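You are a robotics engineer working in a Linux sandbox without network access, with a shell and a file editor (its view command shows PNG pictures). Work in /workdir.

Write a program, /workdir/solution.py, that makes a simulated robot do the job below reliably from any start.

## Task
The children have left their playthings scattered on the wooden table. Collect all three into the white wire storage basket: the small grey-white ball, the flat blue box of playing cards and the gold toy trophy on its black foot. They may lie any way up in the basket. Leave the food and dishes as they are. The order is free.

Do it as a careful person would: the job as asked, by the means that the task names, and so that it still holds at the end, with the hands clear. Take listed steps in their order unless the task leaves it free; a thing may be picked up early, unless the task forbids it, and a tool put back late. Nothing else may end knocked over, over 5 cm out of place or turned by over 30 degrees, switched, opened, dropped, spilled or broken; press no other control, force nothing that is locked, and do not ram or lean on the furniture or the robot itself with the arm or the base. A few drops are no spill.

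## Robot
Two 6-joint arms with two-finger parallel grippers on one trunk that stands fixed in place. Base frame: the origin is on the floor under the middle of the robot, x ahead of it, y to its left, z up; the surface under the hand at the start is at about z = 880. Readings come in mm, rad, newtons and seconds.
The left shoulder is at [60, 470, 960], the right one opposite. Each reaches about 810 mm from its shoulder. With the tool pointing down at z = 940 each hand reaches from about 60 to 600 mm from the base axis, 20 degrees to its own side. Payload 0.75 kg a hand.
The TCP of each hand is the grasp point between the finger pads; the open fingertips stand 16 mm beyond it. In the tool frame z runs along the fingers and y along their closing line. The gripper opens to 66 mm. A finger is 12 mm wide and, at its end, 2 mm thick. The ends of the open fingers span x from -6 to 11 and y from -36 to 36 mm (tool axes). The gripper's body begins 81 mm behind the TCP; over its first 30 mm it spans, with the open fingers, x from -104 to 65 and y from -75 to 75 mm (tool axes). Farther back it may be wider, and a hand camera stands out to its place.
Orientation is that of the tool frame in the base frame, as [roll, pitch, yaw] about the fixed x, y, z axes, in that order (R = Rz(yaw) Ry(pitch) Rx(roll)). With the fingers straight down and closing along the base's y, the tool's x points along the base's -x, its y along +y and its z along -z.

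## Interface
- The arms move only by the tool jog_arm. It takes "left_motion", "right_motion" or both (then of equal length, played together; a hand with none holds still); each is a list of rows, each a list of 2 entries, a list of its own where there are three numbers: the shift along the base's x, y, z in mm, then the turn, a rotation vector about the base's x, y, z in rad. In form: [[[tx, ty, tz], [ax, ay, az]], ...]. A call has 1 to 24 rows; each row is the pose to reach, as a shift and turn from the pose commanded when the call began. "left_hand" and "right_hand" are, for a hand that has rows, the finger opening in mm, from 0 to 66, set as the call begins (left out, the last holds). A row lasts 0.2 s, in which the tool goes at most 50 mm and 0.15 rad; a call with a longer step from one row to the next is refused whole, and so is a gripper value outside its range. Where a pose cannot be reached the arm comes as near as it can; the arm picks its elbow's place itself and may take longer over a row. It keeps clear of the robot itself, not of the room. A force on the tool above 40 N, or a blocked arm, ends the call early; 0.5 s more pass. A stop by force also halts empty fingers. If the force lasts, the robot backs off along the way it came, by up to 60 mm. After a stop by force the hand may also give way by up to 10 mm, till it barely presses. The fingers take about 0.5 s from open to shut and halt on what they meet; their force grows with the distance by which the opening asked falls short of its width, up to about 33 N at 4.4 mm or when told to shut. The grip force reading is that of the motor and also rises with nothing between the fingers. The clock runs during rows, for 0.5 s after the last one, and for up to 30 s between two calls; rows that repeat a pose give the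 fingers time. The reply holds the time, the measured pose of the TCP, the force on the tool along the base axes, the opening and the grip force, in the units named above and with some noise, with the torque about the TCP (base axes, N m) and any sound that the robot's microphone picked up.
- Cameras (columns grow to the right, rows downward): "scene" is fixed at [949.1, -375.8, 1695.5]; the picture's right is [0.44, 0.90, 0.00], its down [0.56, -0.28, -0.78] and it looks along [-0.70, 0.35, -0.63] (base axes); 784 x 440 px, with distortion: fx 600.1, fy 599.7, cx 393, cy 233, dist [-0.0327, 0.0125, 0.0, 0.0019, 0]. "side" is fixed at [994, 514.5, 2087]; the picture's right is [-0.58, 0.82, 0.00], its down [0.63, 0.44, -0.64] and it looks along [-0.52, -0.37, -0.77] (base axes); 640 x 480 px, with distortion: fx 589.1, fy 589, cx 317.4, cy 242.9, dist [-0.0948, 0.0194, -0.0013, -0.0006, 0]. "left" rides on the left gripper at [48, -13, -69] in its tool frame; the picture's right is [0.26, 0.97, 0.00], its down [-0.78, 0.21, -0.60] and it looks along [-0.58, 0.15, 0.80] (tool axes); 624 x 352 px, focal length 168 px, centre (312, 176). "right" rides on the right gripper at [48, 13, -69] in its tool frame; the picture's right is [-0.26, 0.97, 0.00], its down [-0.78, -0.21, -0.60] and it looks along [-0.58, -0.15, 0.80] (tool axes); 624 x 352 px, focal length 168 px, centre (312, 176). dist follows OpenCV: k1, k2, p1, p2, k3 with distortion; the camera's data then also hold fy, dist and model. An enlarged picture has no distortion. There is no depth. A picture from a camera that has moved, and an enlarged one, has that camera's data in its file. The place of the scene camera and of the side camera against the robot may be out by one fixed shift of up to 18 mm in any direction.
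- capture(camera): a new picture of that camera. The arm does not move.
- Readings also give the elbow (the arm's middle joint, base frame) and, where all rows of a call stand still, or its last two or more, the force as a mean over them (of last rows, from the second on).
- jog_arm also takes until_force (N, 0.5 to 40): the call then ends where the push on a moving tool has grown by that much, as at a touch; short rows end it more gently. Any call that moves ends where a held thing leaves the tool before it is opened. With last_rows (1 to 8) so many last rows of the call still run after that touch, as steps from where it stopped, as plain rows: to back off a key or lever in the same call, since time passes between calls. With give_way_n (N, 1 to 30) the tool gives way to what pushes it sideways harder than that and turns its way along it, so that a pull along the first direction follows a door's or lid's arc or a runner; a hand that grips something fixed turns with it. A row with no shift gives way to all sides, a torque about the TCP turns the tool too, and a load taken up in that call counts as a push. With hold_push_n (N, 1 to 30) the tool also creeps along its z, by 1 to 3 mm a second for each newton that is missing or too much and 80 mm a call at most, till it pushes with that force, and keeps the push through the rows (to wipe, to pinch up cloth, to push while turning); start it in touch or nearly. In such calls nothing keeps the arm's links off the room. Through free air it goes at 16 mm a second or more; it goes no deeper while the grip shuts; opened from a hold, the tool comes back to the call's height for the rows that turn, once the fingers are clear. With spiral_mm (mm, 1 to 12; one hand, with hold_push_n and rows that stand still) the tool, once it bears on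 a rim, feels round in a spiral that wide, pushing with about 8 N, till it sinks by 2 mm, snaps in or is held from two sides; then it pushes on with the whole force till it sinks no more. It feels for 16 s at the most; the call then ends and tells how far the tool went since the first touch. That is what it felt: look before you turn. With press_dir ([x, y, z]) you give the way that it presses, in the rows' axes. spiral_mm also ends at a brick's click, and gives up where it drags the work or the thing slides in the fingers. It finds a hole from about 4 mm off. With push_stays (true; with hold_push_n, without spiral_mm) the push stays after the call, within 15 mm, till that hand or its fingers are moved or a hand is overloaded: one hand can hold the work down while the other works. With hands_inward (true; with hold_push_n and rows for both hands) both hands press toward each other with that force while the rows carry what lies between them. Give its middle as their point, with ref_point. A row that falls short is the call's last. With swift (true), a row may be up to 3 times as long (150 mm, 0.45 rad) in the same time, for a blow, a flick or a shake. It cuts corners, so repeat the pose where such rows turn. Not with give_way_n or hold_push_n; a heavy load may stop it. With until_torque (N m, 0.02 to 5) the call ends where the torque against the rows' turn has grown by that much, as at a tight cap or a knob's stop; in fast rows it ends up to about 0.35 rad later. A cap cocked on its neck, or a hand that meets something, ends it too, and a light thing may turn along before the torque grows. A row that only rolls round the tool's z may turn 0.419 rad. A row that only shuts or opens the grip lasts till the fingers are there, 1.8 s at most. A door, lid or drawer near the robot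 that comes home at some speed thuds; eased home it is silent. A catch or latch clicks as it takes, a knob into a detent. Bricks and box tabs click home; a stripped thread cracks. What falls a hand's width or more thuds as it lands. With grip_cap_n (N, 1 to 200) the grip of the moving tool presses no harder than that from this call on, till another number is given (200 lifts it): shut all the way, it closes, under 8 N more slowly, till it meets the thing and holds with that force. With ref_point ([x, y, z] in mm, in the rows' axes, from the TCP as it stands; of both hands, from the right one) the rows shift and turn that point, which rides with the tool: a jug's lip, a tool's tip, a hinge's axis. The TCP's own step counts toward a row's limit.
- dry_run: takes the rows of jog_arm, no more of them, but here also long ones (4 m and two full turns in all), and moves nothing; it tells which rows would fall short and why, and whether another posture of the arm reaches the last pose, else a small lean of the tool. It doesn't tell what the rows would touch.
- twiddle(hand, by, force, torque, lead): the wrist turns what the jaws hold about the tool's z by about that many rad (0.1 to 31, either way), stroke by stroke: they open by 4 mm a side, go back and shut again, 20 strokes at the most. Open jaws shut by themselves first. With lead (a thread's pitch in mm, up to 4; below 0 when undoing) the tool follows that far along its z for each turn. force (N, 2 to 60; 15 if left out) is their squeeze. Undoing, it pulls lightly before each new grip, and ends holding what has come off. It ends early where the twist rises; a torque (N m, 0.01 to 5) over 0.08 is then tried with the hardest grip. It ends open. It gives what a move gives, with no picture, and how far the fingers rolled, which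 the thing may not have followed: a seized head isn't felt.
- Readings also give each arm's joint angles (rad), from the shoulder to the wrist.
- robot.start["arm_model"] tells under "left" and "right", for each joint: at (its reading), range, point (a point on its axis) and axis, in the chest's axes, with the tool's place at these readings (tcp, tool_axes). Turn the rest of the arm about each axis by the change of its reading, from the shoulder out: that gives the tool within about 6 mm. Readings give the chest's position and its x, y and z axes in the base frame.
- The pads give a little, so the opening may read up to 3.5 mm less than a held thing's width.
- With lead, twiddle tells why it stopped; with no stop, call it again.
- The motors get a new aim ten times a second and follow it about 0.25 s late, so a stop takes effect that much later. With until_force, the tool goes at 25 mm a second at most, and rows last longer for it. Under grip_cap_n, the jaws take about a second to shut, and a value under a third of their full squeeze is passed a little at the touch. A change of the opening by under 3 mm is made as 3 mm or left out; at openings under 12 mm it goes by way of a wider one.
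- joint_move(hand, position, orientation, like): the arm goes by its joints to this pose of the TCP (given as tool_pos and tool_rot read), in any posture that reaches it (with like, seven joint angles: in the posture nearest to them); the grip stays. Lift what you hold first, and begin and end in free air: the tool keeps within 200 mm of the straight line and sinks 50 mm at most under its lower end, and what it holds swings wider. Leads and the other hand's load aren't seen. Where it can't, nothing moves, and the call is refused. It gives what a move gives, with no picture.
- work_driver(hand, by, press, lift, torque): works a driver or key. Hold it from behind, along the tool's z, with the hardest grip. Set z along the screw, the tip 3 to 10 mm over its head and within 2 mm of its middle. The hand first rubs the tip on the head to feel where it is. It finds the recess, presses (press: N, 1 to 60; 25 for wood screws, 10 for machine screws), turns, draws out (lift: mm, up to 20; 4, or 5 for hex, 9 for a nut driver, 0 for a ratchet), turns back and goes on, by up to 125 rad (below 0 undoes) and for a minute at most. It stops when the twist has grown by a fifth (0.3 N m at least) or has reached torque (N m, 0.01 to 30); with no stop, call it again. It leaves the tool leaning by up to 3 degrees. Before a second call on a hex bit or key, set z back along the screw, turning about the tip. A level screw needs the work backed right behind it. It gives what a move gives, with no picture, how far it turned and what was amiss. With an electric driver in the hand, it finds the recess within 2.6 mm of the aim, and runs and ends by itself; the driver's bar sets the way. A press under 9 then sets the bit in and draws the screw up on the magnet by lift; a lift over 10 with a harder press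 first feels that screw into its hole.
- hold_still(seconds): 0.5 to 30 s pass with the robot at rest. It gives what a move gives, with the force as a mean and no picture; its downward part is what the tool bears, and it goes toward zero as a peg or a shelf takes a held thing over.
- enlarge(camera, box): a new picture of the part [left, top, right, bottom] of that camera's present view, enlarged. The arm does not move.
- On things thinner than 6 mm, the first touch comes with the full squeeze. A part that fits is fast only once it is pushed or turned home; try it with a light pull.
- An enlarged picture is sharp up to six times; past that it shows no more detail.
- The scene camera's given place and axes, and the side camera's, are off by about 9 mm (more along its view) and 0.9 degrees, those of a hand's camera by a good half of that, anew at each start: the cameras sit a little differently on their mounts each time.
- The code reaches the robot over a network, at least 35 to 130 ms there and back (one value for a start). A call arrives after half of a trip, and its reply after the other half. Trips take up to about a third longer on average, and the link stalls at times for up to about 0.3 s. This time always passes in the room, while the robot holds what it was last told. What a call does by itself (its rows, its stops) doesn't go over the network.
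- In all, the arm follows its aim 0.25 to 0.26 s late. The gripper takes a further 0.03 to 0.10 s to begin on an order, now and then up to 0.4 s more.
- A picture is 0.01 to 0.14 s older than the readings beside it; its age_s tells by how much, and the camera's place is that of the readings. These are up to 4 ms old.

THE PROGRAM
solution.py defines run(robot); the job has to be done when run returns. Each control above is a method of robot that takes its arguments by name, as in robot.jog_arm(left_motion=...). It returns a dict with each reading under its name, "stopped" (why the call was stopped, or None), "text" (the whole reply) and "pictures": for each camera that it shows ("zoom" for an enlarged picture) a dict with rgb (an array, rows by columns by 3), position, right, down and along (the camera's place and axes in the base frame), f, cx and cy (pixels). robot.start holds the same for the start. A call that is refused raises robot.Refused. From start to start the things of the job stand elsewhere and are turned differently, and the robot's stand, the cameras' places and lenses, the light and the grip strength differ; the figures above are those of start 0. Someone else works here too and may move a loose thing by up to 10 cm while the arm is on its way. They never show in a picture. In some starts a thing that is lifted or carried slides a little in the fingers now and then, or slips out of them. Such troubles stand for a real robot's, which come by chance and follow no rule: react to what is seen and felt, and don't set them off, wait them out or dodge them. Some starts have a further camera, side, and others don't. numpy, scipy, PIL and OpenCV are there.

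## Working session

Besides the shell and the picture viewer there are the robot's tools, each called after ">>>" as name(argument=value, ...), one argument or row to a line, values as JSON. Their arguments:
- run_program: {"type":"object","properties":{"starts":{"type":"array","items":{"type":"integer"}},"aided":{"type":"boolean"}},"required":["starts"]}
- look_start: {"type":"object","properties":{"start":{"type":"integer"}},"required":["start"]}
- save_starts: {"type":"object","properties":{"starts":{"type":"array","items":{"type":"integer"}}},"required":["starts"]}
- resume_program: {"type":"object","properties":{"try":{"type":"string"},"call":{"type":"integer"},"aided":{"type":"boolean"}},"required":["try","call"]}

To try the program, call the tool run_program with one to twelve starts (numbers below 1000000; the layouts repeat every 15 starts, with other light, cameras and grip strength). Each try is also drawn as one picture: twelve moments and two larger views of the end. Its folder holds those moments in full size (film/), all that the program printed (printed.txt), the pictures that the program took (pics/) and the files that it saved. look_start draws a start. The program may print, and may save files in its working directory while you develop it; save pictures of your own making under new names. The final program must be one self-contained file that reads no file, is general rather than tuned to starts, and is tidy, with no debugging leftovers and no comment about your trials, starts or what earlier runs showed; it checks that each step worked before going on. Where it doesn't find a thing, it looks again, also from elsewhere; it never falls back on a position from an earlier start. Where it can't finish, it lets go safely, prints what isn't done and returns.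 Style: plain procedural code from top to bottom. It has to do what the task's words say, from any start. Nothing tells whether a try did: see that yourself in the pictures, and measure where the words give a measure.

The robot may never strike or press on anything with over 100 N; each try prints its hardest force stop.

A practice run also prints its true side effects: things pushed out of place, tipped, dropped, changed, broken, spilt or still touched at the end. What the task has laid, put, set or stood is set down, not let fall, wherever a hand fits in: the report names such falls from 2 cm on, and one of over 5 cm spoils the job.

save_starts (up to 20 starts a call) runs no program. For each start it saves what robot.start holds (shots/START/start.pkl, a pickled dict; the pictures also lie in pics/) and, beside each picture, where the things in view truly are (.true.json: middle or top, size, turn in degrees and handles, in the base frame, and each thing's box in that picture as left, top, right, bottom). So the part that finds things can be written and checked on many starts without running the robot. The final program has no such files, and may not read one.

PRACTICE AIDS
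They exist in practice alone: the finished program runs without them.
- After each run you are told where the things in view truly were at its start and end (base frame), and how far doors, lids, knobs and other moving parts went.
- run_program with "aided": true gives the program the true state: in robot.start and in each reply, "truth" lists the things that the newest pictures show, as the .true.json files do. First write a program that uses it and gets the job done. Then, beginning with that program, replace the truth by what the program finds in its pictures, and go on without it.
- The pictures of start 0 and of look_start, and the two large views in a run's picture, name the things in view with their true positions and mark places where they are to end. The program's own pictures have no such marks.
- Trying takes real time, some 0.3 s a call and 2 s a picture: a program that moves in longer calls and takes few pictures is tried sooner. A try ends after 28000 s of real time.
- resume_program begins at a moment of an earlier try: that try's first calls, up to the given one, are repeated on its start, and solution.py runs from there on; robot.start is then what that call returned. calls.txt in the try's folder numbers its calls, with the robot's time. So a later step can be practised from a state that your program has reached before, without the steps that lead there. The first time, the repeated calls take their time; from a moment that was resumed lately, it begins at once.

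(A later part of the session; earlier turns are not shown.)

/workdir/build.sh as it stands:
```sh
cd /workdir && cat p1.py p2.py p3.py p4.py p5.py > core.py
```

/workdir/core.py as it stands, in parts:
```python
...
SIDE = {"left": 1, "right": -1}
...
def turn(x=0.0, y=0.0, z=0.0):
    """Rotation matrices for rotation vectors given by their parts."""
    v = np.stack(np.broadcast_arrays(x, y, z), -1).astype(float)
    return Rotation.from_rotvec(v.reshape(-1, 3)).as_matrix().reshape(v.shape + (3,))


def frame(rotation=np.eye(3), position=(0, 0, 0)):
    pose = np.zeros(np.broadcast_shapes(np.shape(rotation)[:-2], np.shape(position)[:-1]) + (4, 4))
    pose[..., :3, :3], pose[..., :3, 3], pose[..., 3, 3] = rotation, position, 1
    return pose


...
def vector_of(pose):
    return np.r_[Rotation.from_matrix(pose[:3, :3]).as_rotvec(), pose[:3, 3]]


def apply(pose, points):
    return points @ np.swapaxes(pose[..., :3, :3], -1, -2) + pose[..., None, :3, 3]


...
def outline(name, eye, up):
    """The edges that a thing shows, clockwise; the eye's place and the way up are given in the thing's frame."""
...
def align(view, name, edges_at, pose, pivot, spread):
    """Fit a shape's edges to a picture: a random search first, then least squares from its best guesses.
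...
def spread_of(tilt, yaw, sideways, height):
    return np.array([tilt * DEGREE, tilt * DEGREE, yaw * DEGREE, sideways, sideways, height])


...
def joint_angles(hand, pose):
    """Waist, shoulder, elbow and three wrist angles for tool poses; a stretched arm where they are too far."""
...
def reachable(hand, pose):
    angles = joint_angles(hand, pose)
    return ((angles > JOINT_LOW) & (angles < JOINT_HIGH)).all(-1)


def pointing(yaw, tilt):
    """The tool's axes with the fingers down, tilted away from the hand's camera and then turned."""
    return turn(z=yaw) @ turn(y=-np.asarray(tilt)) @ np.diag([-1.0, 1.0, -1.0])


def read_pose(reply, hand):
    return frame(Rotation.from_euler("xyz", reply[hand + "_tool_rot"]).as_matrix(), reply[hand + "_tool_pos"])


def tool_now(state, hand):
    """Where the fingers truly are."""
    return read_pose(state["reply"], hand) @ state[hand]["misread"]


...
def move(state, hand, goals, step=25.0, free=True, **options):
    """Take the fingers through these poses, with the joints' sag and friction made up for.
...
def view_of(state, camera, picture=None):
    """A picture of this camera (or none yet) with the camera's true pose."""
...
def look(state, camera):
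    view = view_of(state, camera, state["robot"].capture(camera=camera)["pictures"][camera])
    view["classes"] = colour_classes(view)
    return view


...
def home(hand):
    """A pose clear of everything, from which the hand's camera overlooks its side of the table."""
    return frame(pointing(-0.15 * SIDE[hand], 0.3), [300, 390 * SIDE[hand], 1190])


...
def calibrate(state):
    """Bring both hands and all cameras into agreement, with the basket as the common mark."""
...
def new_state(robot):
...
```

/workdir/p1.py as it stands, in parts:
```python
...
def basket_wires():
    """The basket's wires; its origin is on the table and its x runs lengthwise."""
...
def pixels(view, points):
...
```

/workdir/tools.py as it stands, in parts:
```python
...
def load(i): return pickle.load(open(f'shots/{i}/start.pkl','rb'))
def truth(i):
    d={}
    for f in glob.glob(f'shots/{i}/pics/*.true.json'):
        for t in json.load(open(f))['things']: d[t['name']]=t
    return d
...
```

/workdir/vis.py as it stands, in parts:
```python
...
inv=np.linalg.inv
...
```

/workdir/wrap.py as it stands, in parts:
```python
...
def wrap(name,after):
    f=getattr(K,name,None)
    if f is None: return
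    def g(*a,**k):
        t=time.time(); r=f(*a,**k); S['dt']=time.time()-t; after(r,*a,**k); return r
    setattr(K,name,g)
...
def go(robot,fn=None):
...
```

```bash
cd /workdir && cat wrap.py solution.py tools.py; ls tmp runs* 2>/dev/null | head -100
```

```text
"""dev wrapper: logs what core does"""
import sys,pickle,time; sys.path.insert(0,'/workdir')
import numpy as np, cv2
np.set_printoptions(suppress=True,precision=1,linewidth=200)
import core as K
from tools import draw,grid,save
np.set_printoptions(suppress=True,precision=1,linewidth=200)
NAMES={'ball':'dryer ball','box':'playing card box','trophy':'trophy','basket':'freezer basket'}
CHEAT=False;LOG=[];IMS=[];TR={};OUT=open('log.txt','w');S={}
def say(*a): print(*a,file=OUT,flush=True)
def vec(T):
    v=K.vector_of(T); v[:3]/=K.DEGREE; return v
def desc(T): return 'None' if T is None else f"({T[0,3]:.0f},{T[1,3]:.0f},{T[2,3]:.0f} y{np.degrees(K.heading(T)):.0f} t{np.degrees(np.arcsin(-T[2,0])):.0f})"
def tru(n):
    t=TR.get(NAMES[n]); return '' if not t else f"[true {t['centre']} y{t.get('yaw')} t{t.get('tilt','')}]"
class Proxy:
    def __init__(s,r): s.r=r; s.start=r.start; s.Refused=r.Refused; s.n=0; s.note(r.start)
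    def note(s,x):
        for t in x.get('truth') or []: TR[t['name']]=t
    def __getattr__(s,k):
        def f(**a):
            x=getattr(s.r,k)(**a); s.n+=1; s.note(x)
            if x.get('stopped'): say('   STOP',s.n,str(x['stopped'])[:150])
            return x
        return f
def wrap(name,after):
    f=getattr(K,name,None)
    if f is None: return
    def g(*a,**k):
        t=time.time(); r=f(*a,**k); S['dt']=time.time()-t; after(r,*a,**k); return r
    setattr(K,name,g)
def a_align(r,view,name,edges,pose,pivot,spread):
    P,q,seen=r; d=vec(P@np.linalg.inv(pose)); d[3:]=P[:3,3]-pose[:3,3]
    if not(name=='basket' and 'dist' in view and q<.5): say(f'  fit {name} q{q:.2f} seen{seen:.2f} d{d} {desc(P)}',tru(name) if name in NAMES else '')
    if name not in('fingers','basket') or q<.5 and 'dist' not in view:
        im=draw(K,view,edges(K.apply(np.linalg.inv(P),view['pose'][None,:3,3])[0]),P); cv2.putText(im,f'{S["p"].n} {name} {q:.2f}',(5,25),0,.8,(0,255,0),2); IMS.append(im)
    LOG.append(('fit',name,{k:v for k,v in view.items() if k!='classes'},pose,pivot,spread,r,dict(TR)))
def a_move(r,state,hand,goals,step=25,free=True,**k):
    e=(K.tool_now(state,hand)-goals[-1])[:3,3]; rp=state['reply']
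    if step<25 or not r or np.linalg.norm(e)>5: say(f'  #{S["p"].n} {hand[0]} mv {desc(goals[-1])} e{e} F{np.array(rp[hand+"_wrist_force"]).round()} w{rp[hand+"_width"]}','' if r else 'STOPPED')
def a_search(r,views,name,*a,**k):
    say(f' search {name} {r[0]:.2f} {desc(r[1])}',tru(name))
    if name=='box' or len(LOG)==0 or LOG[-1][0]!='search': LOG.append(('search',[{k:v for k,v in w.items() if k!='classes'} for w in views],dict(TR)))
def go(robot,fn=None):
    wrap('align',a_align); wrap('move',a_move); wrap('search_toy',a_search)
    wrap('set_fingers',lambda r,s,h,w,**k: say(f'  #{S["p"].n} {h[0]} fingers {w} -> {r} grip {s["reply"][h+"_grip_force"]}'))
    wrap('plan_grasp',lambda r,s,h,n,*a,**k: say(f' plan {h} {n} {a} cost {r[0]:.0f} {desc(r[1])} side {r[2]} {S["dt"]:.1f}s'))
    wrap('pick',lambda r,s,h,n,*a: say(f'PICK {n}',r is not None and r is not False))
    wrap('put',lambda r,s,h,n,*a: say(f'PUT {n}',r))
    wrap('calibrate',lambda r,s: say('CAL',r,vec(s['left']['misread']),vec(s['right']['misread']),desc(s.get('basket')),tru('basket')))
    if CHEAT:
        f=K.search_toy
        def g(views,name,*a):
            r=f(views,name,*a); t=TR[NAMES[name]]
            if np.linalg.norm(r[1][:2,3]-t['centre'][:2])>25: say('  CHEAT',name); r=(1,K.frame(K.turn(z=np.radians(t['yaw']+90)),t['centre']))
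            return r
        K.search_toy=g
    S['p']=Proxy(robot)
    try: (fn or K.run)(S['p'])
    finally:
        pickle.dump(LOG,open('log.pkl','wb'))
        if IMS: save('fits.png',grid(IMS[:24],4,468,264))
import sys; sys.path.insert(0,'/workdir')
import wrap; wrap.CHEAT=True
def run(robot): wrap.go(robot)
import pickle,json,glob,numpy as np,cv2
def load(i): return pickle.load(open(f'shots/{i}/start.pkl','rb'))
def truth(i):
    d={}
    for f in glob.glob(f'shots/{i}/pics/*.true.json'):
        for t in json.load(open(f))['things']: d[t['name']]=t
    return d
def grid(ims,cols,w,h):
    rows=(len(ims)+cols-1)//cols
    o=np.zeros((rows*h,cols*w,3),np.uint8)
    for k,im in enumerate(ims):
        s=min(w/im.shape[1],h/im.shape[0]); r=cv2.resize(im,None,fx=s,fy=s,interpolation=cv2.INTER_AREA if s<1 else cv2.INTER_CUBIC)
        r=r[:h,:w]
        o[(k//cols)*h:(k//cols)*h+r.shape[0],(k%cols)*w:(k%cols)*w+r.shape[1]]=r
    return o
def save(n,im): cv2.imwrite(n,np.ascontiguousarray(im[...,::-1]))
def draw(K,view,edges,pose,col=(255,0,0),im=None):
    im=view['rgb'].copy() if im is None else im
    for q in K.pixels(view,K.apply(pose,edges[:,:3])):
        if abs(q).max()<5000: cv2.circle(im,tuple(int(v) for v in np.round(q*16)),14,col,-1,cv2.LINE_AA,4)
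    return im
np.set_printoptions(suppress=True,precision=2,linewidth=200)
runs:
002_start0
003_start1
003_start10
003_start3
004_start2
004_start4
005_start2
006_start5
007_start5
008_start0
009_start0
010_start9
011_start0
011_start13
011_start2
011_start3
011_start4
011_start6

tmp:
a.png
b.png
err2.pkl
err4.pkl
g.py
o.txt
ov0.png
ov12.png
ov3.png
ov6.png
ov9.png
t1.py
t2.py
t3.py
t4.py
t5.py
t6.py
```

```bash
cd /workdir && cat tmp/t6.py tmp/t4.py tmp/t5.py dev.py; python3 -c "
from tools import *
for i in range(20):
    t=truth(i)
    print(i,{k:(v.get('size'),) for k,v in t.items() if k in ('dryer ball','playing card box','trophy','freezer basket')}, list(load(i)['pictures']))
print(truth(0))
"
```

```text
import sys,time,glob; sys.path.insert(0,'/workdir')
from tools import *
import core as K
ims=[]; name=sys.argv[1]; lim=float(sys.argv[2]); o=[]
for f in sum([sorted(glob.glob(f'runs/{a}/log.pkl')) for a in sys.argv[3:]],[]):
    for e in pickle.load(open(f,'rb')):
        if e[0]=='fit' and e[1]==name:
            _,_,v,pose,pivot,spread,r,TR=e
            P,q,seen=K.fit_thing(v,name,pose,spread); o.append(f'{r[1]:.2f}>{q:.2f}')
            if q<lim:
                im=draw(K,v,K.outline(name,K.apply(np.linalg.inv(P),v['pose'][None,:3,3])[0],P[2,:3]),P); cv2.putText(im,f'{f[5:-8]} {q:.2f}',(5,25),0,.8,(0,255,0),2); ims.append(im)
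print(*o)
if ims: save('tmp/a.png',grid(ims[:9],3,624,352))
import sys,time; sys.path.insert(0,'/workdir')
from tools import *
import core as K
def desc(T): return f"({T[0,3]:.0f},{T[1,3]:.0f},{T[2,3]:.0f} y{np.degrees(K.heading(T)):.0f} t{np.degrees(np.arcsin(-T[2,0])):.0f})"
for i in range(15):
    t=truth(i); P=lambda n,d=0:K.frame(K.turn(z=np.radians(t[n]['yaw']+d)),t[n]['centre'])
    s={'toys':{'box':P('playing card box',90),'trophy':P('trophy'),'ball':P('dryer ball')},'basket':K.shifted(P('freezer basket',90),[0,0,-85])}
    s['bare']=(K.GRID[...,0]>290)&(K.GRID[...,0]<555)&(abs(K.GRID[...,1])<650)
    out=[]; t0=time.time()
    for n in K.TOYS:
        h='right' if n=='ball' else 'left'
        c,g,side=K.plan_grasp(s,h,n)
        if g is None: out.append(n+' NONE'); continue
        c2,hi,lo=K.plan_release(s,h,n,g,s['toys'][n]); s['toys'][n]=lo@np.linalg.inv(g)@s['toys'][n]
        out.append(f"{n} {c:.0f} {desc(g)}->{c2:.0f} {desc(lo)} u{(np.linalg.inv(s['basket'])@s['toys'][n])[:2,3].round()} hi{desc(hi)[-5:]} sl{np.linalg.norm((hi-lo)[:2,3]):.0f}")
    print(i,f'{time.time()-t0:.0f}s',*out,sep=' | ')
import sys,time,glob; sys.path.insert(0,'/workdir')
from tools import *
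import core as K
from multiprocessing import Pool
N={'ball':'dryer ball','box':'playing card box','trophy':'trophy'}
def job(f):
    cv2.setNumThreads(1); out=[]
    for k,e in enumerate(pickle.load(open(f,'rb'))):
        if e[0]!='search': continue
        views=[v for v in e[1] if not(NOSIDE and v['rgb'].shape[1]==640)]
        for v in views: v['classes']=K.colour_classes(v)
        o=f'{f[5:-8]}:{k:<3}'
        for n in N:
            t=e[2][N[n]]; d=np.linalg.norm(K.GRID-t['centre'][:2],axis=-1)
            a,P=K.search_toy(views,n,d<25); b,Q=K.search_toy(views,n,K.WITHIN_REACH&(d>(70 if n!='trophy' else 110)))
            o+=f' | {n} z{t["centre"][2]:.0f}/{P[2,3]:.0f} e{np.linalg.norm(P[:2,3]-t["centre"][:2]):2.0f} {a:.2f} vs {b:.2f}{"!" if b>a*.7 else " "}({Q[0,3]:.0f},{Q[1,3]:.0f},{Q[2,3]:.0f})'
        out.append(o)
    return '\n'.join(out)
NOSIDE=sys.argv[1]=='1'
if __name__=='__main__':
    with Pool(2) as p: print('\n'.join(p.map(job,sum([sorted(glob.glob(f'runs/{a}/log.pkl')) for a in sys.argv[2:]],[]))))
import sys,pickle,time,importlib; sys.path.insert(0,'/workdir')
import numpy as np, cv2
np.set_printoptions(suppress=True,precision=1,linewidth=200)
import core as K
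def tr(r,name):
    for t in r.get('truth') or []:
        if t['name']==name: return t
def base_state(robot):
    s={'robot':robot,'reply':robot.start,'fixed':{},'sightings':[]}
    for h in K.SIDE:
        T=K.read_pose(robot.start,h)
        s[h]=dict(command=T,lag=np.zeros((2,6)),misread=np.eye(4),adrift=False,camera=np.linalg.inv(T)@K.given_pose(robot.start['pictures'][h]))
    for c,p in robot.start['pictures'].items():
        if c not in K.SIDE: s['fixed'][c]=K.given_pose(p)
    return s
def vec(T): 
    v=K.vector_of(T); v[:3]/=K.DEGREE; return v
def level(P): return K.frame(K.turn(z=np.arctan2(P[1,0],P[0,0])),[*P[:2,3],880])
def prepare(robot,log):
    s=base_state(robot)
    fits={c:K.search_basket(K.view_of(s,c)) for c in s['fixed']}
    s['basket']=s['rough basket']=level(fits['scene'][0])
    for h in K.SIDE:
        c0=s[h]['camera']; ok=K.calibrate_camera(s,h); print(h,'cal',ok,vec(s[h]['camera']@np.linalg.inv(c0)))
        sg=K.SIDE[h]; B=s['basket'][:3,3]
        for k,goal in enumerate((K.frame(K.pointing(-sg*1.0,0.45),[B[0]-70,B[1]+sg*230,1170]),K.frame(K.pointing(-sg*.15,0.35),[310,sg*390,1180]))):
            K.move(s,h,[goal]); print(' err',(K.tool_now(s,h)-goal)[:3,3],K.reachable(h,goal))
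            v=K.look(s,h); T=K.tool_now(s,h)
            P,q,seen=K.align(v,'basket',lambda e:K.basket_wires(),s['basket'],T[:3,3],K.spread_of(2.5,2.5,14,5) if k==0 else K.spread_of(1,1,4,4))
            print(' basket',round(q,2),round(seen,2),vec(np.linalg.inv(s['basket'])@P))
            if q>.5: s['sightings'].append((h,K.read_pose(s['reply'],h),np.linalg.inv(T)@P)); K.calibrate_arms(s)
            log.append((h,k,v,T))
    for c in fits: s['fixed'][c]=s['basket']@np.linalg.inv(fits[c][0])@s['fixed'][c]
    print('E',vec(s['left']['misread']),vec(s['right']['misread']),'basket',s['basket'][:2,3],tr(robot.start,'freezer basket') and tr(robot.start,'freezer basket')['centre'])
    return s
0 {'dryer ball': ([65.0, 65.0, 62.0],), 'freezer basket': ([206.0, 392.0, 170.0],), 'playing card box': ([65.0, 90.0, 20.0],), 'trophy': ([60.0, 60.0, 150.0],)} ['scene', 'right', 'left', 'side']
1 {'dryer ball': ([65.0, 65.0, 62.0],), 'freezer basket': ([206.0, 392.0, 170.0],), 'playing card box': ([65.0, 90.0, 20.0],), 'trophy': ([60.0, 60.0, 150.0],)} ['scene', 'right', 'left', 'side']
2 {'dryer ball': ([65.0, 65.0, 62.0],), 'freezer basket': ([206.0, 392.0, 170.0],), 'playing card box': ([65.0, 90.0, 20.0],), 'trophy': ([60.0, 60.0, 150.0],)} ['scene', 'right', 'left', 'side']
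3 {'dryer ball': ([65.0, 65.0, 62.0],), 'freezer basket': ([206.0, 392.0, 170.0],), 'playing card box': ([65.0, 90.0, 20.0],), 'trophy': ([60.0, 60.0, 150.0],)} ['scene', 'right', 'left', 'side']
4 {'dryer ball': ([65.0, 65.0, 62.0],), 'freezer basket': ([206.0, 392.0, 170.0],), 'playing card box': ([65.0, 90.0, 20.0],), 'trophy': ([60.0, 60.0, 150.0],)} ['scene', 'right', 'left', 'side']
5 {'dryer ball': ([65.0, 65.0, 62.0],), 'freezer basket': ([206.0, 392.0, 170.0],), 'playing card box': ([65.0, 90.0, 20.0],), 'trophy': ([60.0, 60.0, 150.0],)} ['scene', 'right', 'left', 'side']
6 {'dryer ball': ([65.0, 65.0, 62.0],), 'freezer basket': ([206.0, 392.0, 170.0],), 'playing card box': ([65.0, 90.0, 20.0],), 'trophy': ([60.0, 60.0, 150.0],)} ['scene', 'right', 'left', 'side']
7 {'dryer ball': ([65.0, 65.0, 62.0],), 'freezer basket': ([206.0, 392.0, 170.0],), 'playing card box': ([65.0, 90.0, 20.0],), 'trophy': ([60.0, 60.0, 150.0],)} ['scene', 'right', 'left', 'side']
8 {'dryer ball': ([65.0, 65.0, 62.0],), 'freezer basket': ([206.0, 392.0, 170.0],), 'playing card box': ([65.0, 90.0, 20.0],), 'trophy': ([60.0, 60.0, 150.0],)} ['scene', 'right', 'left', 'side']
9 {'dryer ball': ([65.0, 65.0, 62.0],), 'freezer basket': ([206.0, 392.0, 170.0],), 'playing card box': ([65.0, 90.0, 20.0],), 'trophy': ([60.0, 60.0, 150.0],)} ['scene', 'right', 'left', 'side']
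10 {'dryer ball': ([65.0, 65.0, 62.0],), 'freezer basket': ([206.0, 392.0, 170.0],), 'playing card box': ([65.0, 90.0, 20.0],), 'trophy': ([60.0, 60.0, 150.0],)} ['scene', 'right', 'left', 'side']
11 {'dryer ball': ([65.0, 65.0, 62.0],), 'freezer basket': ([206.0, 392.0, 170.0],), 'playing card box': ([65.0, 90.0, 20.0],), 'trophy': ([60.0, 60.0, 150.0],)} ['scene', 'right', 'left', 'side']
12 {'dryer ball': ([65.0, 65.0, 62.0],), 'freezer basket': ([206.0, 392.0, 170.0],), 'playing card box': ([65.0, 90.0, 20.0],), 'trophy': ([60.0, 60.0, 150.0],)} ['scene', 'right', 'left', 'side']
13 {'dryer ball': ([65.0, 65.0, 62.0],), 'freezer basket': ([206.0, 392.0, 170.0],), 'playing card box': ([65.0, 90.0, 20.0],), 'trophy': ([60.0, 60.0, 150.0],)} ['scene', 'right', 'left', 'side']
14 {'dryer ball': ([65.0, 65.0, 62.0],), 'freezer basket': ([206.0, 392.0, 170.0],), 'playing card box': ([65.0, 90.0, 20.0],), 'trophy': ([60.0, 60.0, 150.0],)} ['scene', 'right', 'left', 'side']
15 {'dryer ball': ([65.0, 65.0, 62.0],), 'freezer basket': ([206.0, 392.0, 170.0],), 'playing card box': ([65.0, 90.0, 20.0],), 'trophy': ([60.0, 60.0, 150.0],)} ['scene', 'right', 'left', 'side']
16 {'dryer ball': ([65.0, 65.0, 62.0],), 'freezer basket': ([206.0, 392.0, 170.0],), 'playing card box': ([65.0, 90.0, 20.0],), 'trophy': ([60.0, 60.0, 150.0],)} ['scene', 'right', 'left', 'side']
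17 {'dryer ball': ([65.0, 65.0, 62.0],), 'freezer basket': ([206.0, 392.0, 170.0],), 'playing card box': ([65.0, 90.0, 20.0],), 'trophy': ([60.0, 60.0, 150.0],)} ['scene', 'right', 'left', 'side']
18 {'dryer ball': ([65.0, 65.0, 62.0],), 'freezer basket': ([206.0, 392.0, 170.0],), 'playing card box': ([65.0, 90.0, 20.0],), 'trophy': ([60.0, 60.0, 150.0],)} ['scene', 'right', 'left', 'side']
19 {'dryer ball': ([65.0, 65.0, 62.0],), 'freezer basket': ([206.0, 392.0, 170.0],), 'playing card box': ([65.0, 90.0, 20.0],), 'trophy': ([60.0, 60.0, 150.0],)} ['scene', 'right', 'left', 'side']
{'dryer ball': {'name': 'dryer ball', 'centre': [342.0, -303.0, 911.0], 'size': [65.0, 65.0, 62.0], 'yaw': 163.0, 'tilt': 0, 'foot_top_z': [880.0, 942.0]}, 'freezer basket': {'name': 'freezer basket', 'centre': [378.0, 46.0, 965.0], 'size': [206.0, 392.0, 170.0], 'yaw': 6.0, 'tilt': 0, 'foot_top_z': [880.0, 1050.0], 'box': [0, 0, 172, 156]}, 'playing card box': {'name': 'playing card box', 'centre': [376.0, 403.0, 890.0], 'size': [65.0, 90.0, 20.0], 'yaw': -6.0, 'tilt': 0, 'foot_top_z': [880.0, 900.0], 'box': [234, 83, 290, 136]}, 'trophy': {'name': 'trophy', 'centre': [481.0, 332.0, 955.0], 'size': [60.0, 60.0, 150.0], 'yaw': -136.0, 'tilt': 0, 'foot_top_z': [880.0, 1030.0]}, 'coffee cup': {'name': 'coffee cup', 'centre': [600.0, 390.0, 928.0], 'size': [76.0, 74.0, 95.0], 'yaw': 90.0, 'tilt': 0, 'foot_top_z': [880.0, 975.0], 'box': [222, 182, 261, 228]}, 'kitchen scale tare button': {'name': 'kitchen scale tare button', 'centre': [604.0, -525.0, 899.0], 'handles': [[604.0, -525.0, 901.0]], 'moves': 'slides', 'axis': [0.0, 0.0, -1.0], 'now': -0.0, 'shut_open': [0.0, 2.0]}, 'table spoon': {'name': 'table spoon', 'centre': [640.0, 480.0, 882.0], 'size': [24.0, 180.0, 5.0], 'yaw': 95.0, 'tilt':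 0, 'foot_top_z': [880.0, 885.0], 'box': [275, 183, 288, 223]}, 'red mug': {'name': 'red mug', 'centre': [598.0, 263.0, 926.0], 'size': [94.0, 102.0, 92.0], 'yaw': -90.0, 'tilt': 0, 'foot_top_z': [880.0, 972.0], 'handles': [[556.0, 225.0, 932.0]]}}
```

```bash
cd /workdir && sh build.sh && python3 tmp/t6.py box 0.85 'runs/01*'
```

```text
(no output)
```

```bash
cd /workdir && ls runs/011_start0 runs/010_start9; python3 tmp/t6.py box 0.85 '01*'
```

```text
runs/010_start9:
calls.txt
film
film.png
fits.png
log.pkl
log.txt
pics
printed.txt
solution.py

runs/011_start0:
calls.txt
film
film.png
fits.png
log.pkl
log.txt
pics
printed.txt
solution.py
0.79>0.80 0.90>1.00 1.00>1.00 0.72>0.77 0.67>0.77 0.64>0.62 1.00>1.00 0.96>1.00 1.00>1.00 1.00>1.00 1.00>1.00 0.97>1.00 0.03>0.04 1.00>1.00 1.00>1.00 0.62>0.76 0.89>0.91 0.92>0.94
```

View /workdir/tmp/a.png

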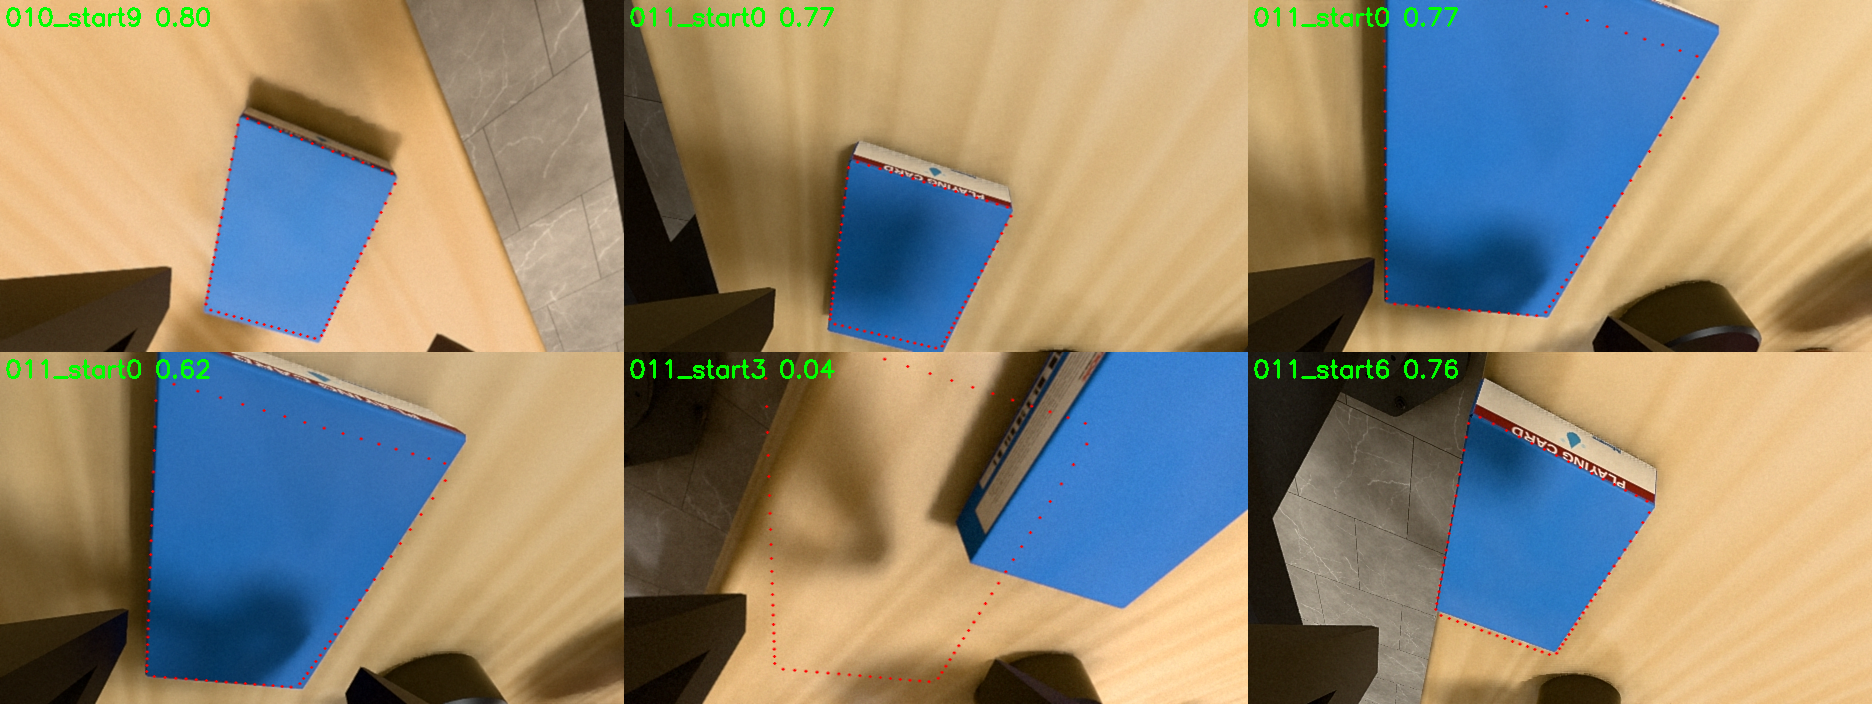

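```bash
cd /workdir && cat runs/011_start0/log.txt | cut -c1-200 | head -50
```

```text
  fit basket q0.86 seen1.00 d[-1.1  0.   0.5 -1.7  2.2 -4. ] (382,30,876 y96 t1) [true [378.0, 46.0, 965.0] y6.0 t0]
  fit basket q0.89 seen1.00 d[-0.1 -0.3 -0.1 -2.6 -2.8 -5.4] (377,45,875 y96 t0) [true [378.0, 46.0, 965.0] y6.0 t0]
  fit basket q0.52 seen1.00 d[ 0.   0.7 -0.3 -6.9 -2.1 -5.2] (373,46,875 y-84 t0) [true [378.0, 46.0, 965.0] y6.0 t0]
  fit fingers q1.00 seen1.00 d[ 0.  -0.  -0.  -5.5  1.2  4.4] (295,471,1163 y-0 t-0) 
  fit basket q0.77 seen0.74 d[  0.    2.6  -0.5 -14.    1.2  -2.5] (363,46,877 y95 t-0) [true [378.0, 46.0, 965.0] y6.0 t0]
  fit basket q0.77 seen0.53 d[ 0.   0.3  0.  -2.  -1.9  0.5] (376,45,881 y96 t-0) [true [378.0, 46.0, 965.0] y6.0 t0]
  fit fingers q1.00 seen1.00 d[-0.1 -0.   0.2 -0.  -2.  -3.7] (300,-472,1155 y-0 t-0) 
  fit basket q0.63 seen0.83 d[ 1.3  0.4 -2.1  5.9 12.2  4. ] (385,58,884 y94 t-1) [true [378.0, 46.0, 965.0] y6.0 t0]
  fit basket q0.61 seen0.55 d[-0.2 -0.3 -0.   3.5 -3.3  1.6] (384,46,882 y96 t0) [true [378.0, 46.0, 965.0] y6.0 t0]
  fit basket q0.86 seen1.00 d[ -1.    0.    0.2   1.8 -17.7  -4.3] (382,30,876 y96 t1) [true [378.0, 46.0, 965.0] y6.0 t0]
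  fit basket q0.89 seen1.00 d[-0.1 -0.3 -0.3 -3.3 -3.2 -6.1] (377,45,874 y96 t0) [true [378.0, 46.0, 965.0] y6.0 t0]
CAL True [-2.  -2.  -0.5  0.2  2.  -0.2] [ 0.2  0.8 -2.6  3.7 -1.4  0.3] (380,48,880 y96 t-0) [true [378.0, 46.0, 965.0] y6.0 t0]
 search box 0.93 (380,404,890 y84 t-0) [true [376.0, 403.0, 890.0] y-6.0 t0]
 search trophy 0.74 (472,336,955 y-0 t-0) [true [481.0, 332.0, 955.0] y-136.0 t0]
 search ball 0.99 (352,-304,911 y-0 t-0) [true [342.0, -303.0, 911.0] y163.0 t0]
 plan left box (False,) cost 3 (380,407,900 y-96 t20) side -1 0.2s
  fit box q0.72 seen0.93 d[ -0.2  -0.    1.1   1.1 -21.4   5.1] (381,383,895 y85 t0) [true [376.0, 403.0, 890.0] y-6.0 t0]
  #22 l mv (374,386,941 y-95 t20) e[-0.2  0.1  0.2] F[1. 1. 7.] w65.9 
  fit box q0.67 seen0.89 d[ 0.  -0.1  0.2 -2.3  7.2 -4.1] (379,390,891 y85 t0) [true [376.0, 403.0, 890.0] y-6.0 t0]
  #24 l mv (372,394,936 y-95 t20) e[0.  0.3 0.4] F[1. 0. 7.] w65.9 
  fit box q0.64 seen1.00 d[-0.1 -0.1  0.1  0.3  0.2  0.9] (379,390,892 y85 t0) [true [376.0, 403.0, 890.0] y-6.0 t0]
  #27 l mv (387,392,902 y-95 t20) e[-1.3  0.2 -1. ] F[ 2. -0. 10.] w65.9 
  #28 l fingers 0 -> 63.0 grip 32.9
PICK box True
  #29 l mv (386,393,926 y-95 t21) e[ 3.1 -1.8  4. ] F[  0.  -1. -10.] w63.0 
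  #31 l mv (377,51,1089 y-84 t21) e[ 1.8 -2.2 -1. ] F[-15.  19. -12.] w62.8 
  #32 l mv (377,51,921 y-84 t21) e[-0.8  0.4  0.6] F[ 6. -4. 10.] w63.0 
  #33 l mv (377,51,907 y-84 t21) e[-0.6 -0.7  4.2] F[-1.  2.  8.] w63.0 
  #34 l fingers 66 -> 65.9 grip 0.0
  #35 l mv (377,51,932 y-84 t21) e[-0.2 -0.  -0.2] F[-0. -0. -9.] w65.9 
  #36 l mv (377,51,1089 y-84 t21) e[-1.  -0.3  0.5] F[-15.  18. -12.] w65.9 
PUT box True
 search box 0.82 (372,52,890 y96 t-0) [true [373.0, 54.0, 896.0] y5.0 t0]
 search trophy 0.76 (472,336,955 y-0 t-0) [true [481.0, 332.0, 955.0] y-136.0 t0]
 search ball 0.99 (352,-300,911 y-0 t-0) [true [342.0, -303.0, 911.0] y163.0 t0]
 plan left trophy (False,) cost 4 (472,336,1012 y-15 t10) side 1 1.2s
  fit trophy q0.91 seen1.00 d[-0.4 -0.4 -0.  11.4 -3.6  2.1] (483,332,957 y-0 t-0) [true [481.0, 332.0, 955.0] y-136.0 t0]
  #44 l mv (483,333,1066 y-15 t10) e[-0.4  0.1  1.3] F[19. -6.  8.] w65.9 
  fit trophy q0.92 seen1.00 d[-0.2 -0.1 -0.   1.1  0.1 -0.7] (484,333,956 y-0 t-1) [true [481.0, 332.0, 955.0] y-136.0 t0]
  #49 l mv (484,333,1013 y-15 t11) e[-0.9  0.1  0.3] F[ 2. -0.  7.] w65.9 
  #50 l fingers 0 -> 56.5 grip 32.5
PICK trophy True
  #51 l mv (483,333,1039 y-15 t11) e[-1.8 -1.  -2.3] F[ -1.   1. -11.] w56.5 
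  #53 l mv (365,175,1203 y-84 t21) e[ 3.8  0.9 -5.3] F[ -2.   1. -11.] w56.5 
  #54 l mv (367,154,1033 y-83 t11) e[-1.6 -2.7 -2.5] F[ 1. -1.  3.] w56.5 
  #55 l mv (367,153,1019 y-84 t11) e[ 0.4 -1.   2.1] F[ 8. -6. 15.] w56.5 
  #56 l fingers 66 -> 65.9 grip 0.0
  #57 l mv (367,153,1044 y-84 t11) e[ 1.1 -0.3  4.9] F[ 0. -0. -9.] w65.9 
  #58 l mv (365,175,1203 y-84 t21) e[ 0.2  0.6 -1.6] F[-15.  10. -18.] w65.9 
PUT trophy True
```

```bash
cd /workdir && cat > tmp/t7.py <<'E'
import sys,time,glob; sys.path.insert(0,'/workdir')
from tools import *
import core as K
np.set_printoptions(precision=1,suppress=True)
for f in sum([sorted(glob.glob(f'runs/{a}/log.pkl')) for a in sys.argv[1:]],[]):
    for e in pickle.load(open(f,'rb')):
        if e[0]=='fit' and e[1]=='box':
            _,_,v,pose,pivot,spread,r,TR=e
            eye=v['pose'][:3,3]; t=TR['playing card box']
            T=K.frame(K.turn(z=np.radians(t['yaw']+90)),t['centre'])
            P,q,seen=K.align(v,'box',lambda e:K.outline('box',e,T[2,:3]),T,eye,K.spread_of(4,4,8,8))
            D=P@np.linalg.inv(T); rot=K.vector_of(D)[:3]/K.DEGREE
            print(f[5:-8],f'{r[1]:.2f}>{q:.2f} seen {seen:.2f}','rot',rot,'shift of eye',K.apply(D,eye[None])[0]-eye,'shift of box',P[:3,3]-T[:3,3],'cam right',v['pose'][:2,0].round(1),'eye',eye.round(),'age',v.get('age_s'))
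E
python3 tmp/t7.py '01*'; grep CAL runs/01*/log.txt | cut -c1-120; cat err.py | head -40
```

```text
010_start9 0.79>1.00 seen 1.00 rot [ 1.8 -2.7 -1.5] shift of eye [ 0.6  4.6 -3.4] shift of box [10.2  8.5  1. ] cam right [-0.8  0.6] eye [ 302.  342. 1065.] age 0.031
010_start9 0.90>1.00 seen 0.93 rot [ 1.4 -1.6 -2.2] shift of eye [-0.7  3.  -3.6] shift of box [ 3.1  4.  -2. ] cam right [-0.7  0.7] eye [316. 377. 996.] age 0.041
010_start9 1.00>1.00 seen 1.00 rot [ 1.3 -1.7 -2.2] shift of eye [-0.2  3.3 -3.6] shift of box [ 3.7  3.9 -1.7] cam right [-0.7  0.7] eye [310. 373. 994.] age 0.048
011_start0 0.72>1.00 seen 0.92 rot [-4.5 -0.4  1.1] shift of eye [ 2.2 -3.9 -2.3] shift of box [  5.6 -15.9   6.5] cam right [1.  0.1] eye [ 376.  510. 1048.] age 0.028
011_start0 0.67>1.00 seen 0.80 rot [-3.9  0.5  1.3] shift of eye [ 2.7 -2.9 -1.5] shift of box [ 3.2 -8.7  1.8] cam right [1.  0.2] eye [357. 452. 983.] age 0.042
011_start0 0.64>1.00 seen 0.96 rot [-4.1  0.2  1.1] shift of eye [ 2.7 -2.5 -1.5] shift of box [ 3.5 -8.3  2.6] cam right [1.  0.2] eye [355. 459. 980.] age 0.027
011_start13 1.00>1.00 seen 1.00 rot [ 1.3 -1.1 -0.9] shift of eye [ 0.8  3.  -1.3] shift of box [4.9 5.4 1.5] cam right [-0.8  0.6] eye [ 296.  410. 1050.] age 0.04
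011_start13 0.96>1.00 seen 0.77 rot [ 0.9 -0.5 -1.4] shift of eye [ 0.2  1.5 -1.6] shift of box [ 1.4  1.7 -0.9] cam right [-0.7  0.7] eye [315. 459. 983.] age 0.035
011_start13 1.00>1.00 seen 0.88 rot [ 0.8 -0.6 -1.4] shift of eye [ 0.   1.7 -2.1] shift of box [ 1.5  1.5 -1.2] cam right [-0.7  0.7] eye [311. 452. 979.] age 0.044
011_start2 1.00>1.00 seen 1.00 rot [-0.2  0.5 -0.7] shift of eye [-2.3 -2.5 -2. ] shift of box [-4.5 -2.  -1. ] cam right [ 0.6 -0.8] eye [ 449.  389. 1053.] age 0.045
011_start2 1.00>1.00 seen 0.92 rot [ 0.   0.5 -1.1] shift of eye [-0.7 -3.7 -0.5] shift of box [-2.5 -2.9 -0.2] cam right [ 0.6 -0.8] eye [399. 383. 980.] age 0.024
011_start3 0.97>1.00 seen 1.00 rot [-0.1  1.8 -2.2] shift of eye [-0.5 -3.2 -2.5] shift of box [-9.5 -4.8 -3.1] cam right [0.8 0.5] eye [ 280.  463. 1055.] age 0.117
011_start3 0.03>1.00 seen 0.47 rot [-0.2  1.6 -2.3] shift of eye [ 3.4 -0.7 -3.5] shift of box [ 1.7 -4.2 -5.8] cam right [0.8 0.6] eye [260. 409. 979.] age 0.123
011_start4 1.00>1.00 seen 1.00 rot [-0.6  1.1  0.3] shift of eye [-3.  -2.7 -1.4] shift of box [-6.1 -3.9 -3.3] cam right [-0.  1.] eye [ 212.  277. 1053.] age 0.101
011_start4 1.00>1.00 seen 1.00 rot [-0.6  0.8  0.5] shift of eye [-4.3 -2.1 -1.9] shift of box [-5.7 -2.4 -3.1] cam right [0.1 1. ] eye [242. 257. 982.] age 0.102
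011_start6 0.62>1.00 seen 1.00 rot [ 2.5  0.6 -0.6] shift of eye [-0.6 -2.3 -3.7] shift of box [-3.5  3.9 -9.2] cam right [0.9 0.3] eye [ 332.  447. 1035.] age 0.034
011_start6 0.89>1.00 seen 1.00 rot [ 2.2  0.3 -0.7] shift of eye [-0.1 -2.8 -2.3] shift of box [-1.3 -0.1 -5.4] cam right [1.  0.2] eye [327. 398. 966.] age 0.05
011_start6 0.92>1.00 seen 0.91 rot [ 2.2  0.3 -0.6] shift of eye [-0.  -2.9 -2.2] shift of box [-1.2 -0.2 -5. ] cam right [1.  0.2] eye [329. 391. 967.] age 0.049
runs/010_start9/log.txt:CAL True [ 3.  -1.7 -1.6  2.1 -0.5 -1.2] [ 1.5  1.4 -1.6  2.9 -2.9  3.2] (366,70,880 y-82 t-0) [
runs/011_start0/log.txt:CAL True [-2.  -2.  -0.5  0.2  2.  -0.2] [ 0.2  0.8 -2.6  3.7 -1.4  0.3] (380,48,880 y96 t-0) [t
runs/011_start13/log.txt:CAL True [ 1.2 -0.7  0.3  2.2  0.8 -0.8] [-0.3 -0.4  1.6  1.4 -0.8  0.3] (408,52,880 y-90 t-0) 
runs/011_start2/log.txt:CAL True [ 0.2 -0.7 -2.5  0.6  1.4  0.2] [ 0.8 -0.9 -2.   1.1 -0.6  1. ] (408,51,880 y-90 t-0) [
runs/011_start3/log.txt:CAL True [ 2.  -2.3  3.9  0.6 -2.4 -0.6] [ 1.3 -2.  -0.4 -1.9 -0.5 -0.4] (378,-85,880 y-79 t-0) 
runs/011_start4/log.txt:CAL True [-1.   1.5  0.1  5.5  2.2  0.8] [-3.6  1.6 -2.4  5.9 -1.6 -1.6] (369,-42,880 y99 t-0) [
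runs/011_start6/log.txt:CAL True [ 1.2  1.2 -0.4  3.5  0.6  2.4] [ 3.4 -2.6 -2.6  1.   0.  -1.2] (456,-52,880 y-90 t-0) 
from tools import *
from vis import *
import lib,sys
for st in(2,4):
    L=pickle.load(open(f'runs/004_start{st}/log.pkl','rb')); t=truth(st)['freezer basket']
    B=frame(turn([0,0,np.radians(t['yaw']+90)]),[*t['centre'][:2],880]); C={}; out=[]
    for k,h,r,c in L:
        if k=='cal': C[h],tt,q=calibrate(c['pictures']['zoom'],r,h); print(h,tt,q)
        if k=='pic':
            p=c['pictures'][h]; M=tool(r,h); n,seen,U=fit_wires(p,inv(M@C[h])@B,inv(C[h])[:3,3]); Tt=B@inv(U)@inv(C[h])
            w=Rot.from_matrix(Tt[:3,:3]@M[:3,:3].T).as_rotvec()
            print(h[0],n,M[:3,3].round(),'dp',(Tt[:3,3]-M[:3,3]).round(1),'dw',np.degrees(w).round(1),'dq',np.degrees(lib.ik(h,Tt[:3,3],Tt[:3,:3])-lib.ik(h,M[:3,3],M[:3,:3])).round(1)); out.append((h,M,Tt,n,r))
    pickle.dump(out,open(f'tmp/err{st}.pkl','wb'))
```

```bash
cd /workdir && cat > solution.py <<'E'
import sys; sys.path.insert(0,'/workdir')
import wrap, pickle, numpy as np
from wrap import K,say
def exp(robot):
    s=K.new_state(robot); K.calibrate(s); out=[]
    t=wrap.TR['freezer basket']; B=K.frame(K.turn(z=np.radians(t['yaw']+90)),[*t['centre'][:2],880])
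    if B[:3,0]@s['basket'][:3,0]<0: B=B@K.frame(K.turn(z=np.pi))
    rng=np.random.default_rng(1)
    for h in ('left','right'):
        sg=K.SIDE[h]; poses=[]
        while len(poses)<22:
            P=K.frame(K.pointing(rng.uniform(-np.pi,np.pi),rng.uniform(-.4,.7)),[rng.uniform(280,520),B[1,3]+sg*rng.uniform(0,380),rng.uniform(1095,1170)])
            if not K.reachable(h,P): continue
            v=K.view_of(s,h); v['pose']=P@s[h]['camera']; px=K.pixels(v,K.apply(B,K.basket_wires()[:,:3]))
            if ((px>0)&(px<[624,352])).all(1).mean()>.55: poses.append(P)
        poses.sort(key=lambda P:K.joint_angles(h,P)[5])
        for P in poses:
            K.move(s,h,[P]); v=K.look(s,h); T=K.tool_now(s,h)
            F,q,seen=K.align(v,'basket',lambda e:K.basket_wires(),B,T[:3,3],K.spread_of(3,3,6,6))
            out.append((h,K.read_pose(s['reply'],h),B@np.linalg.inv(F)@T,q,seen,s['reply'][h+'_joint angles']))
        K.move(s,h,[K.home(h)])
    pickle.dump(out,open('err.pkl','wb'))
def run(robot): wrap.go(robot,exp)
E
```

```text
(no output)
```

>>> run_program(
  starts=[0,6,9],
  aided=true,
)

```text
start 0: the program ran to its end; ended at 175 s after 108 calls; force stops 0; side effects: none; picture: runs/012_start0/film.png
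truly, at the start (base frame, mm): dryer ball middle [342.0, -303.0, 911.0], turned 163.0 degrees; freezer basket middle [378.0, 46.0, 965.0], turned 6.0 degrees; playing card box middle [376.0, 403.0, 890.0], turned -6.0 degrees; trophy middle [481.0, 332.0, 955.0], turned -136.0 degrees; coffee cup middle [600.0, 390.0, 928.0], turned 90.0 degrees; kitchen scale tare button middle [604.0, -525.0, 899.0], slid to -0.0 (shut 0.0, open 2.0); table spoon middle [640.0, 480.0, 882.0], turned 95.0 degrees; red mug middle [598.0, 263.0, 926.0], turned -90.0 degrees
truly, at the end (base frame, mm): dryer ball middle [342.0, -303.0, 911.0], turned 163.0 degrees; freezer basket middle [378.0, 46.0, 965.0], turned 6.0 degrees; playing card box middle [376.0, 403.0, 890.0], turned -6.0 degrees; trophy middle [481.0, 332.0, 955.0], turned -136.0 degrees; coffee cup middle [600.0, 390.0, 928.0], turned 90.0 degrees; red mug middle [598.0, 263.0, 926.0], turned -90.0 degrees; kitchen scale tare button middle [604.0, -525.0, 899.0], slid to -0.0 (shut 0.0, open 2.0)
truly, parts that move: kitchen scale tare button slides from 0 (shut) to 2 (open) mm: -0 at the start, -0 to -0 on the way, -0 at the end

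start 6: the program ran to its end; ended at 169 s after 106 calls; force stops 0; side effects: none; picture: runs/012_start6/film.png
truly, at the start (base frame, mm): dryer ball middle [350.0, -370.0, 911.0], turned -108.0 degrees; freezer basket middle [455.0, -50.0, 965.0], turned -180.0 degrees; playing card box middle [353.0, 322.0, 890.0], turned -180.0 degrees; trophy middle [428.0, 216.0, 955.0], turned 97.0 degrees
truly, at the end (base frame, mm): dryer ball middle [350.0, -370.0, 911.0], turned -108.0 degrees; freezer basket middle [455.0, -50.0, 965.0], turned -180.0 degrees; playing card box middle [353.0, 322.0, 890.0], turned -180.0 degrees; trophy middle [428.0, 216.0, 955.0], turned 97.0 degrees
truly, parts that move: kitchen scale tare button slides from 0 (shut) to 2 (open) mm: -0 at the start, -0 to -0 on the way, -0 at the end

start 9: the program ran to its end; ended at 171 s after 108 calls; force stops 0; side effects: none; picture: runs/012_start9/film.png
truly, at the start (base frame, mm): dryer ball middle [484.0, -246.0, 911.0], turned 131.0 degrees; freezer basket middle [364.0, 67.0, 965.0], turned -171.0 degrees; playing card box middle [354.0, 395.0, 890.0], turned -56.0 degrees; trophy middle [487.0, 458.0, 955.0], turned 116.0 degrees; coffee cup middle [600.0, 390.0, 928.0], turned 90.0 degrees; kitchen scale tare button middle [604.0, -525.0, 899.0], slid to -0.0 (shut 0.0, open 2.0); table spoon middle [640.0, 480.0, 882.0], turned 95.0 degrees; red mug middle [598.0, 263.0, 926.0], turned -90.0 degrees
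truly, at the end (base frame, mm): dryer ball middle [484.0, -246.0, 911.0], turned 131.0 degrees; freezer basket middle [364.0, 67.0, 965.0], turned -171.0 degrees; playing card box middle [354.0, 395.0, 890.0], turned -56.0 degrees; trophy middle [487.0, 458.0, 955.0], turned 116.0 degrees; coffee cup middle [600.0, 390.0, 928.0], turned 90.0 degrees; red mug middle [598.0, 263.0, 926.0], turned -90.0 degrees; kitchen scale tare button middle [604.0, -525.0, 899.0], slid to -0.0 (shut 0.0, open 2.0)
truly, parts that move: kitchen scale tare button slides from 0 (shut) to 2 (open) mm: -0 at the start, -0 to -0 on the way, -0 at the end
```

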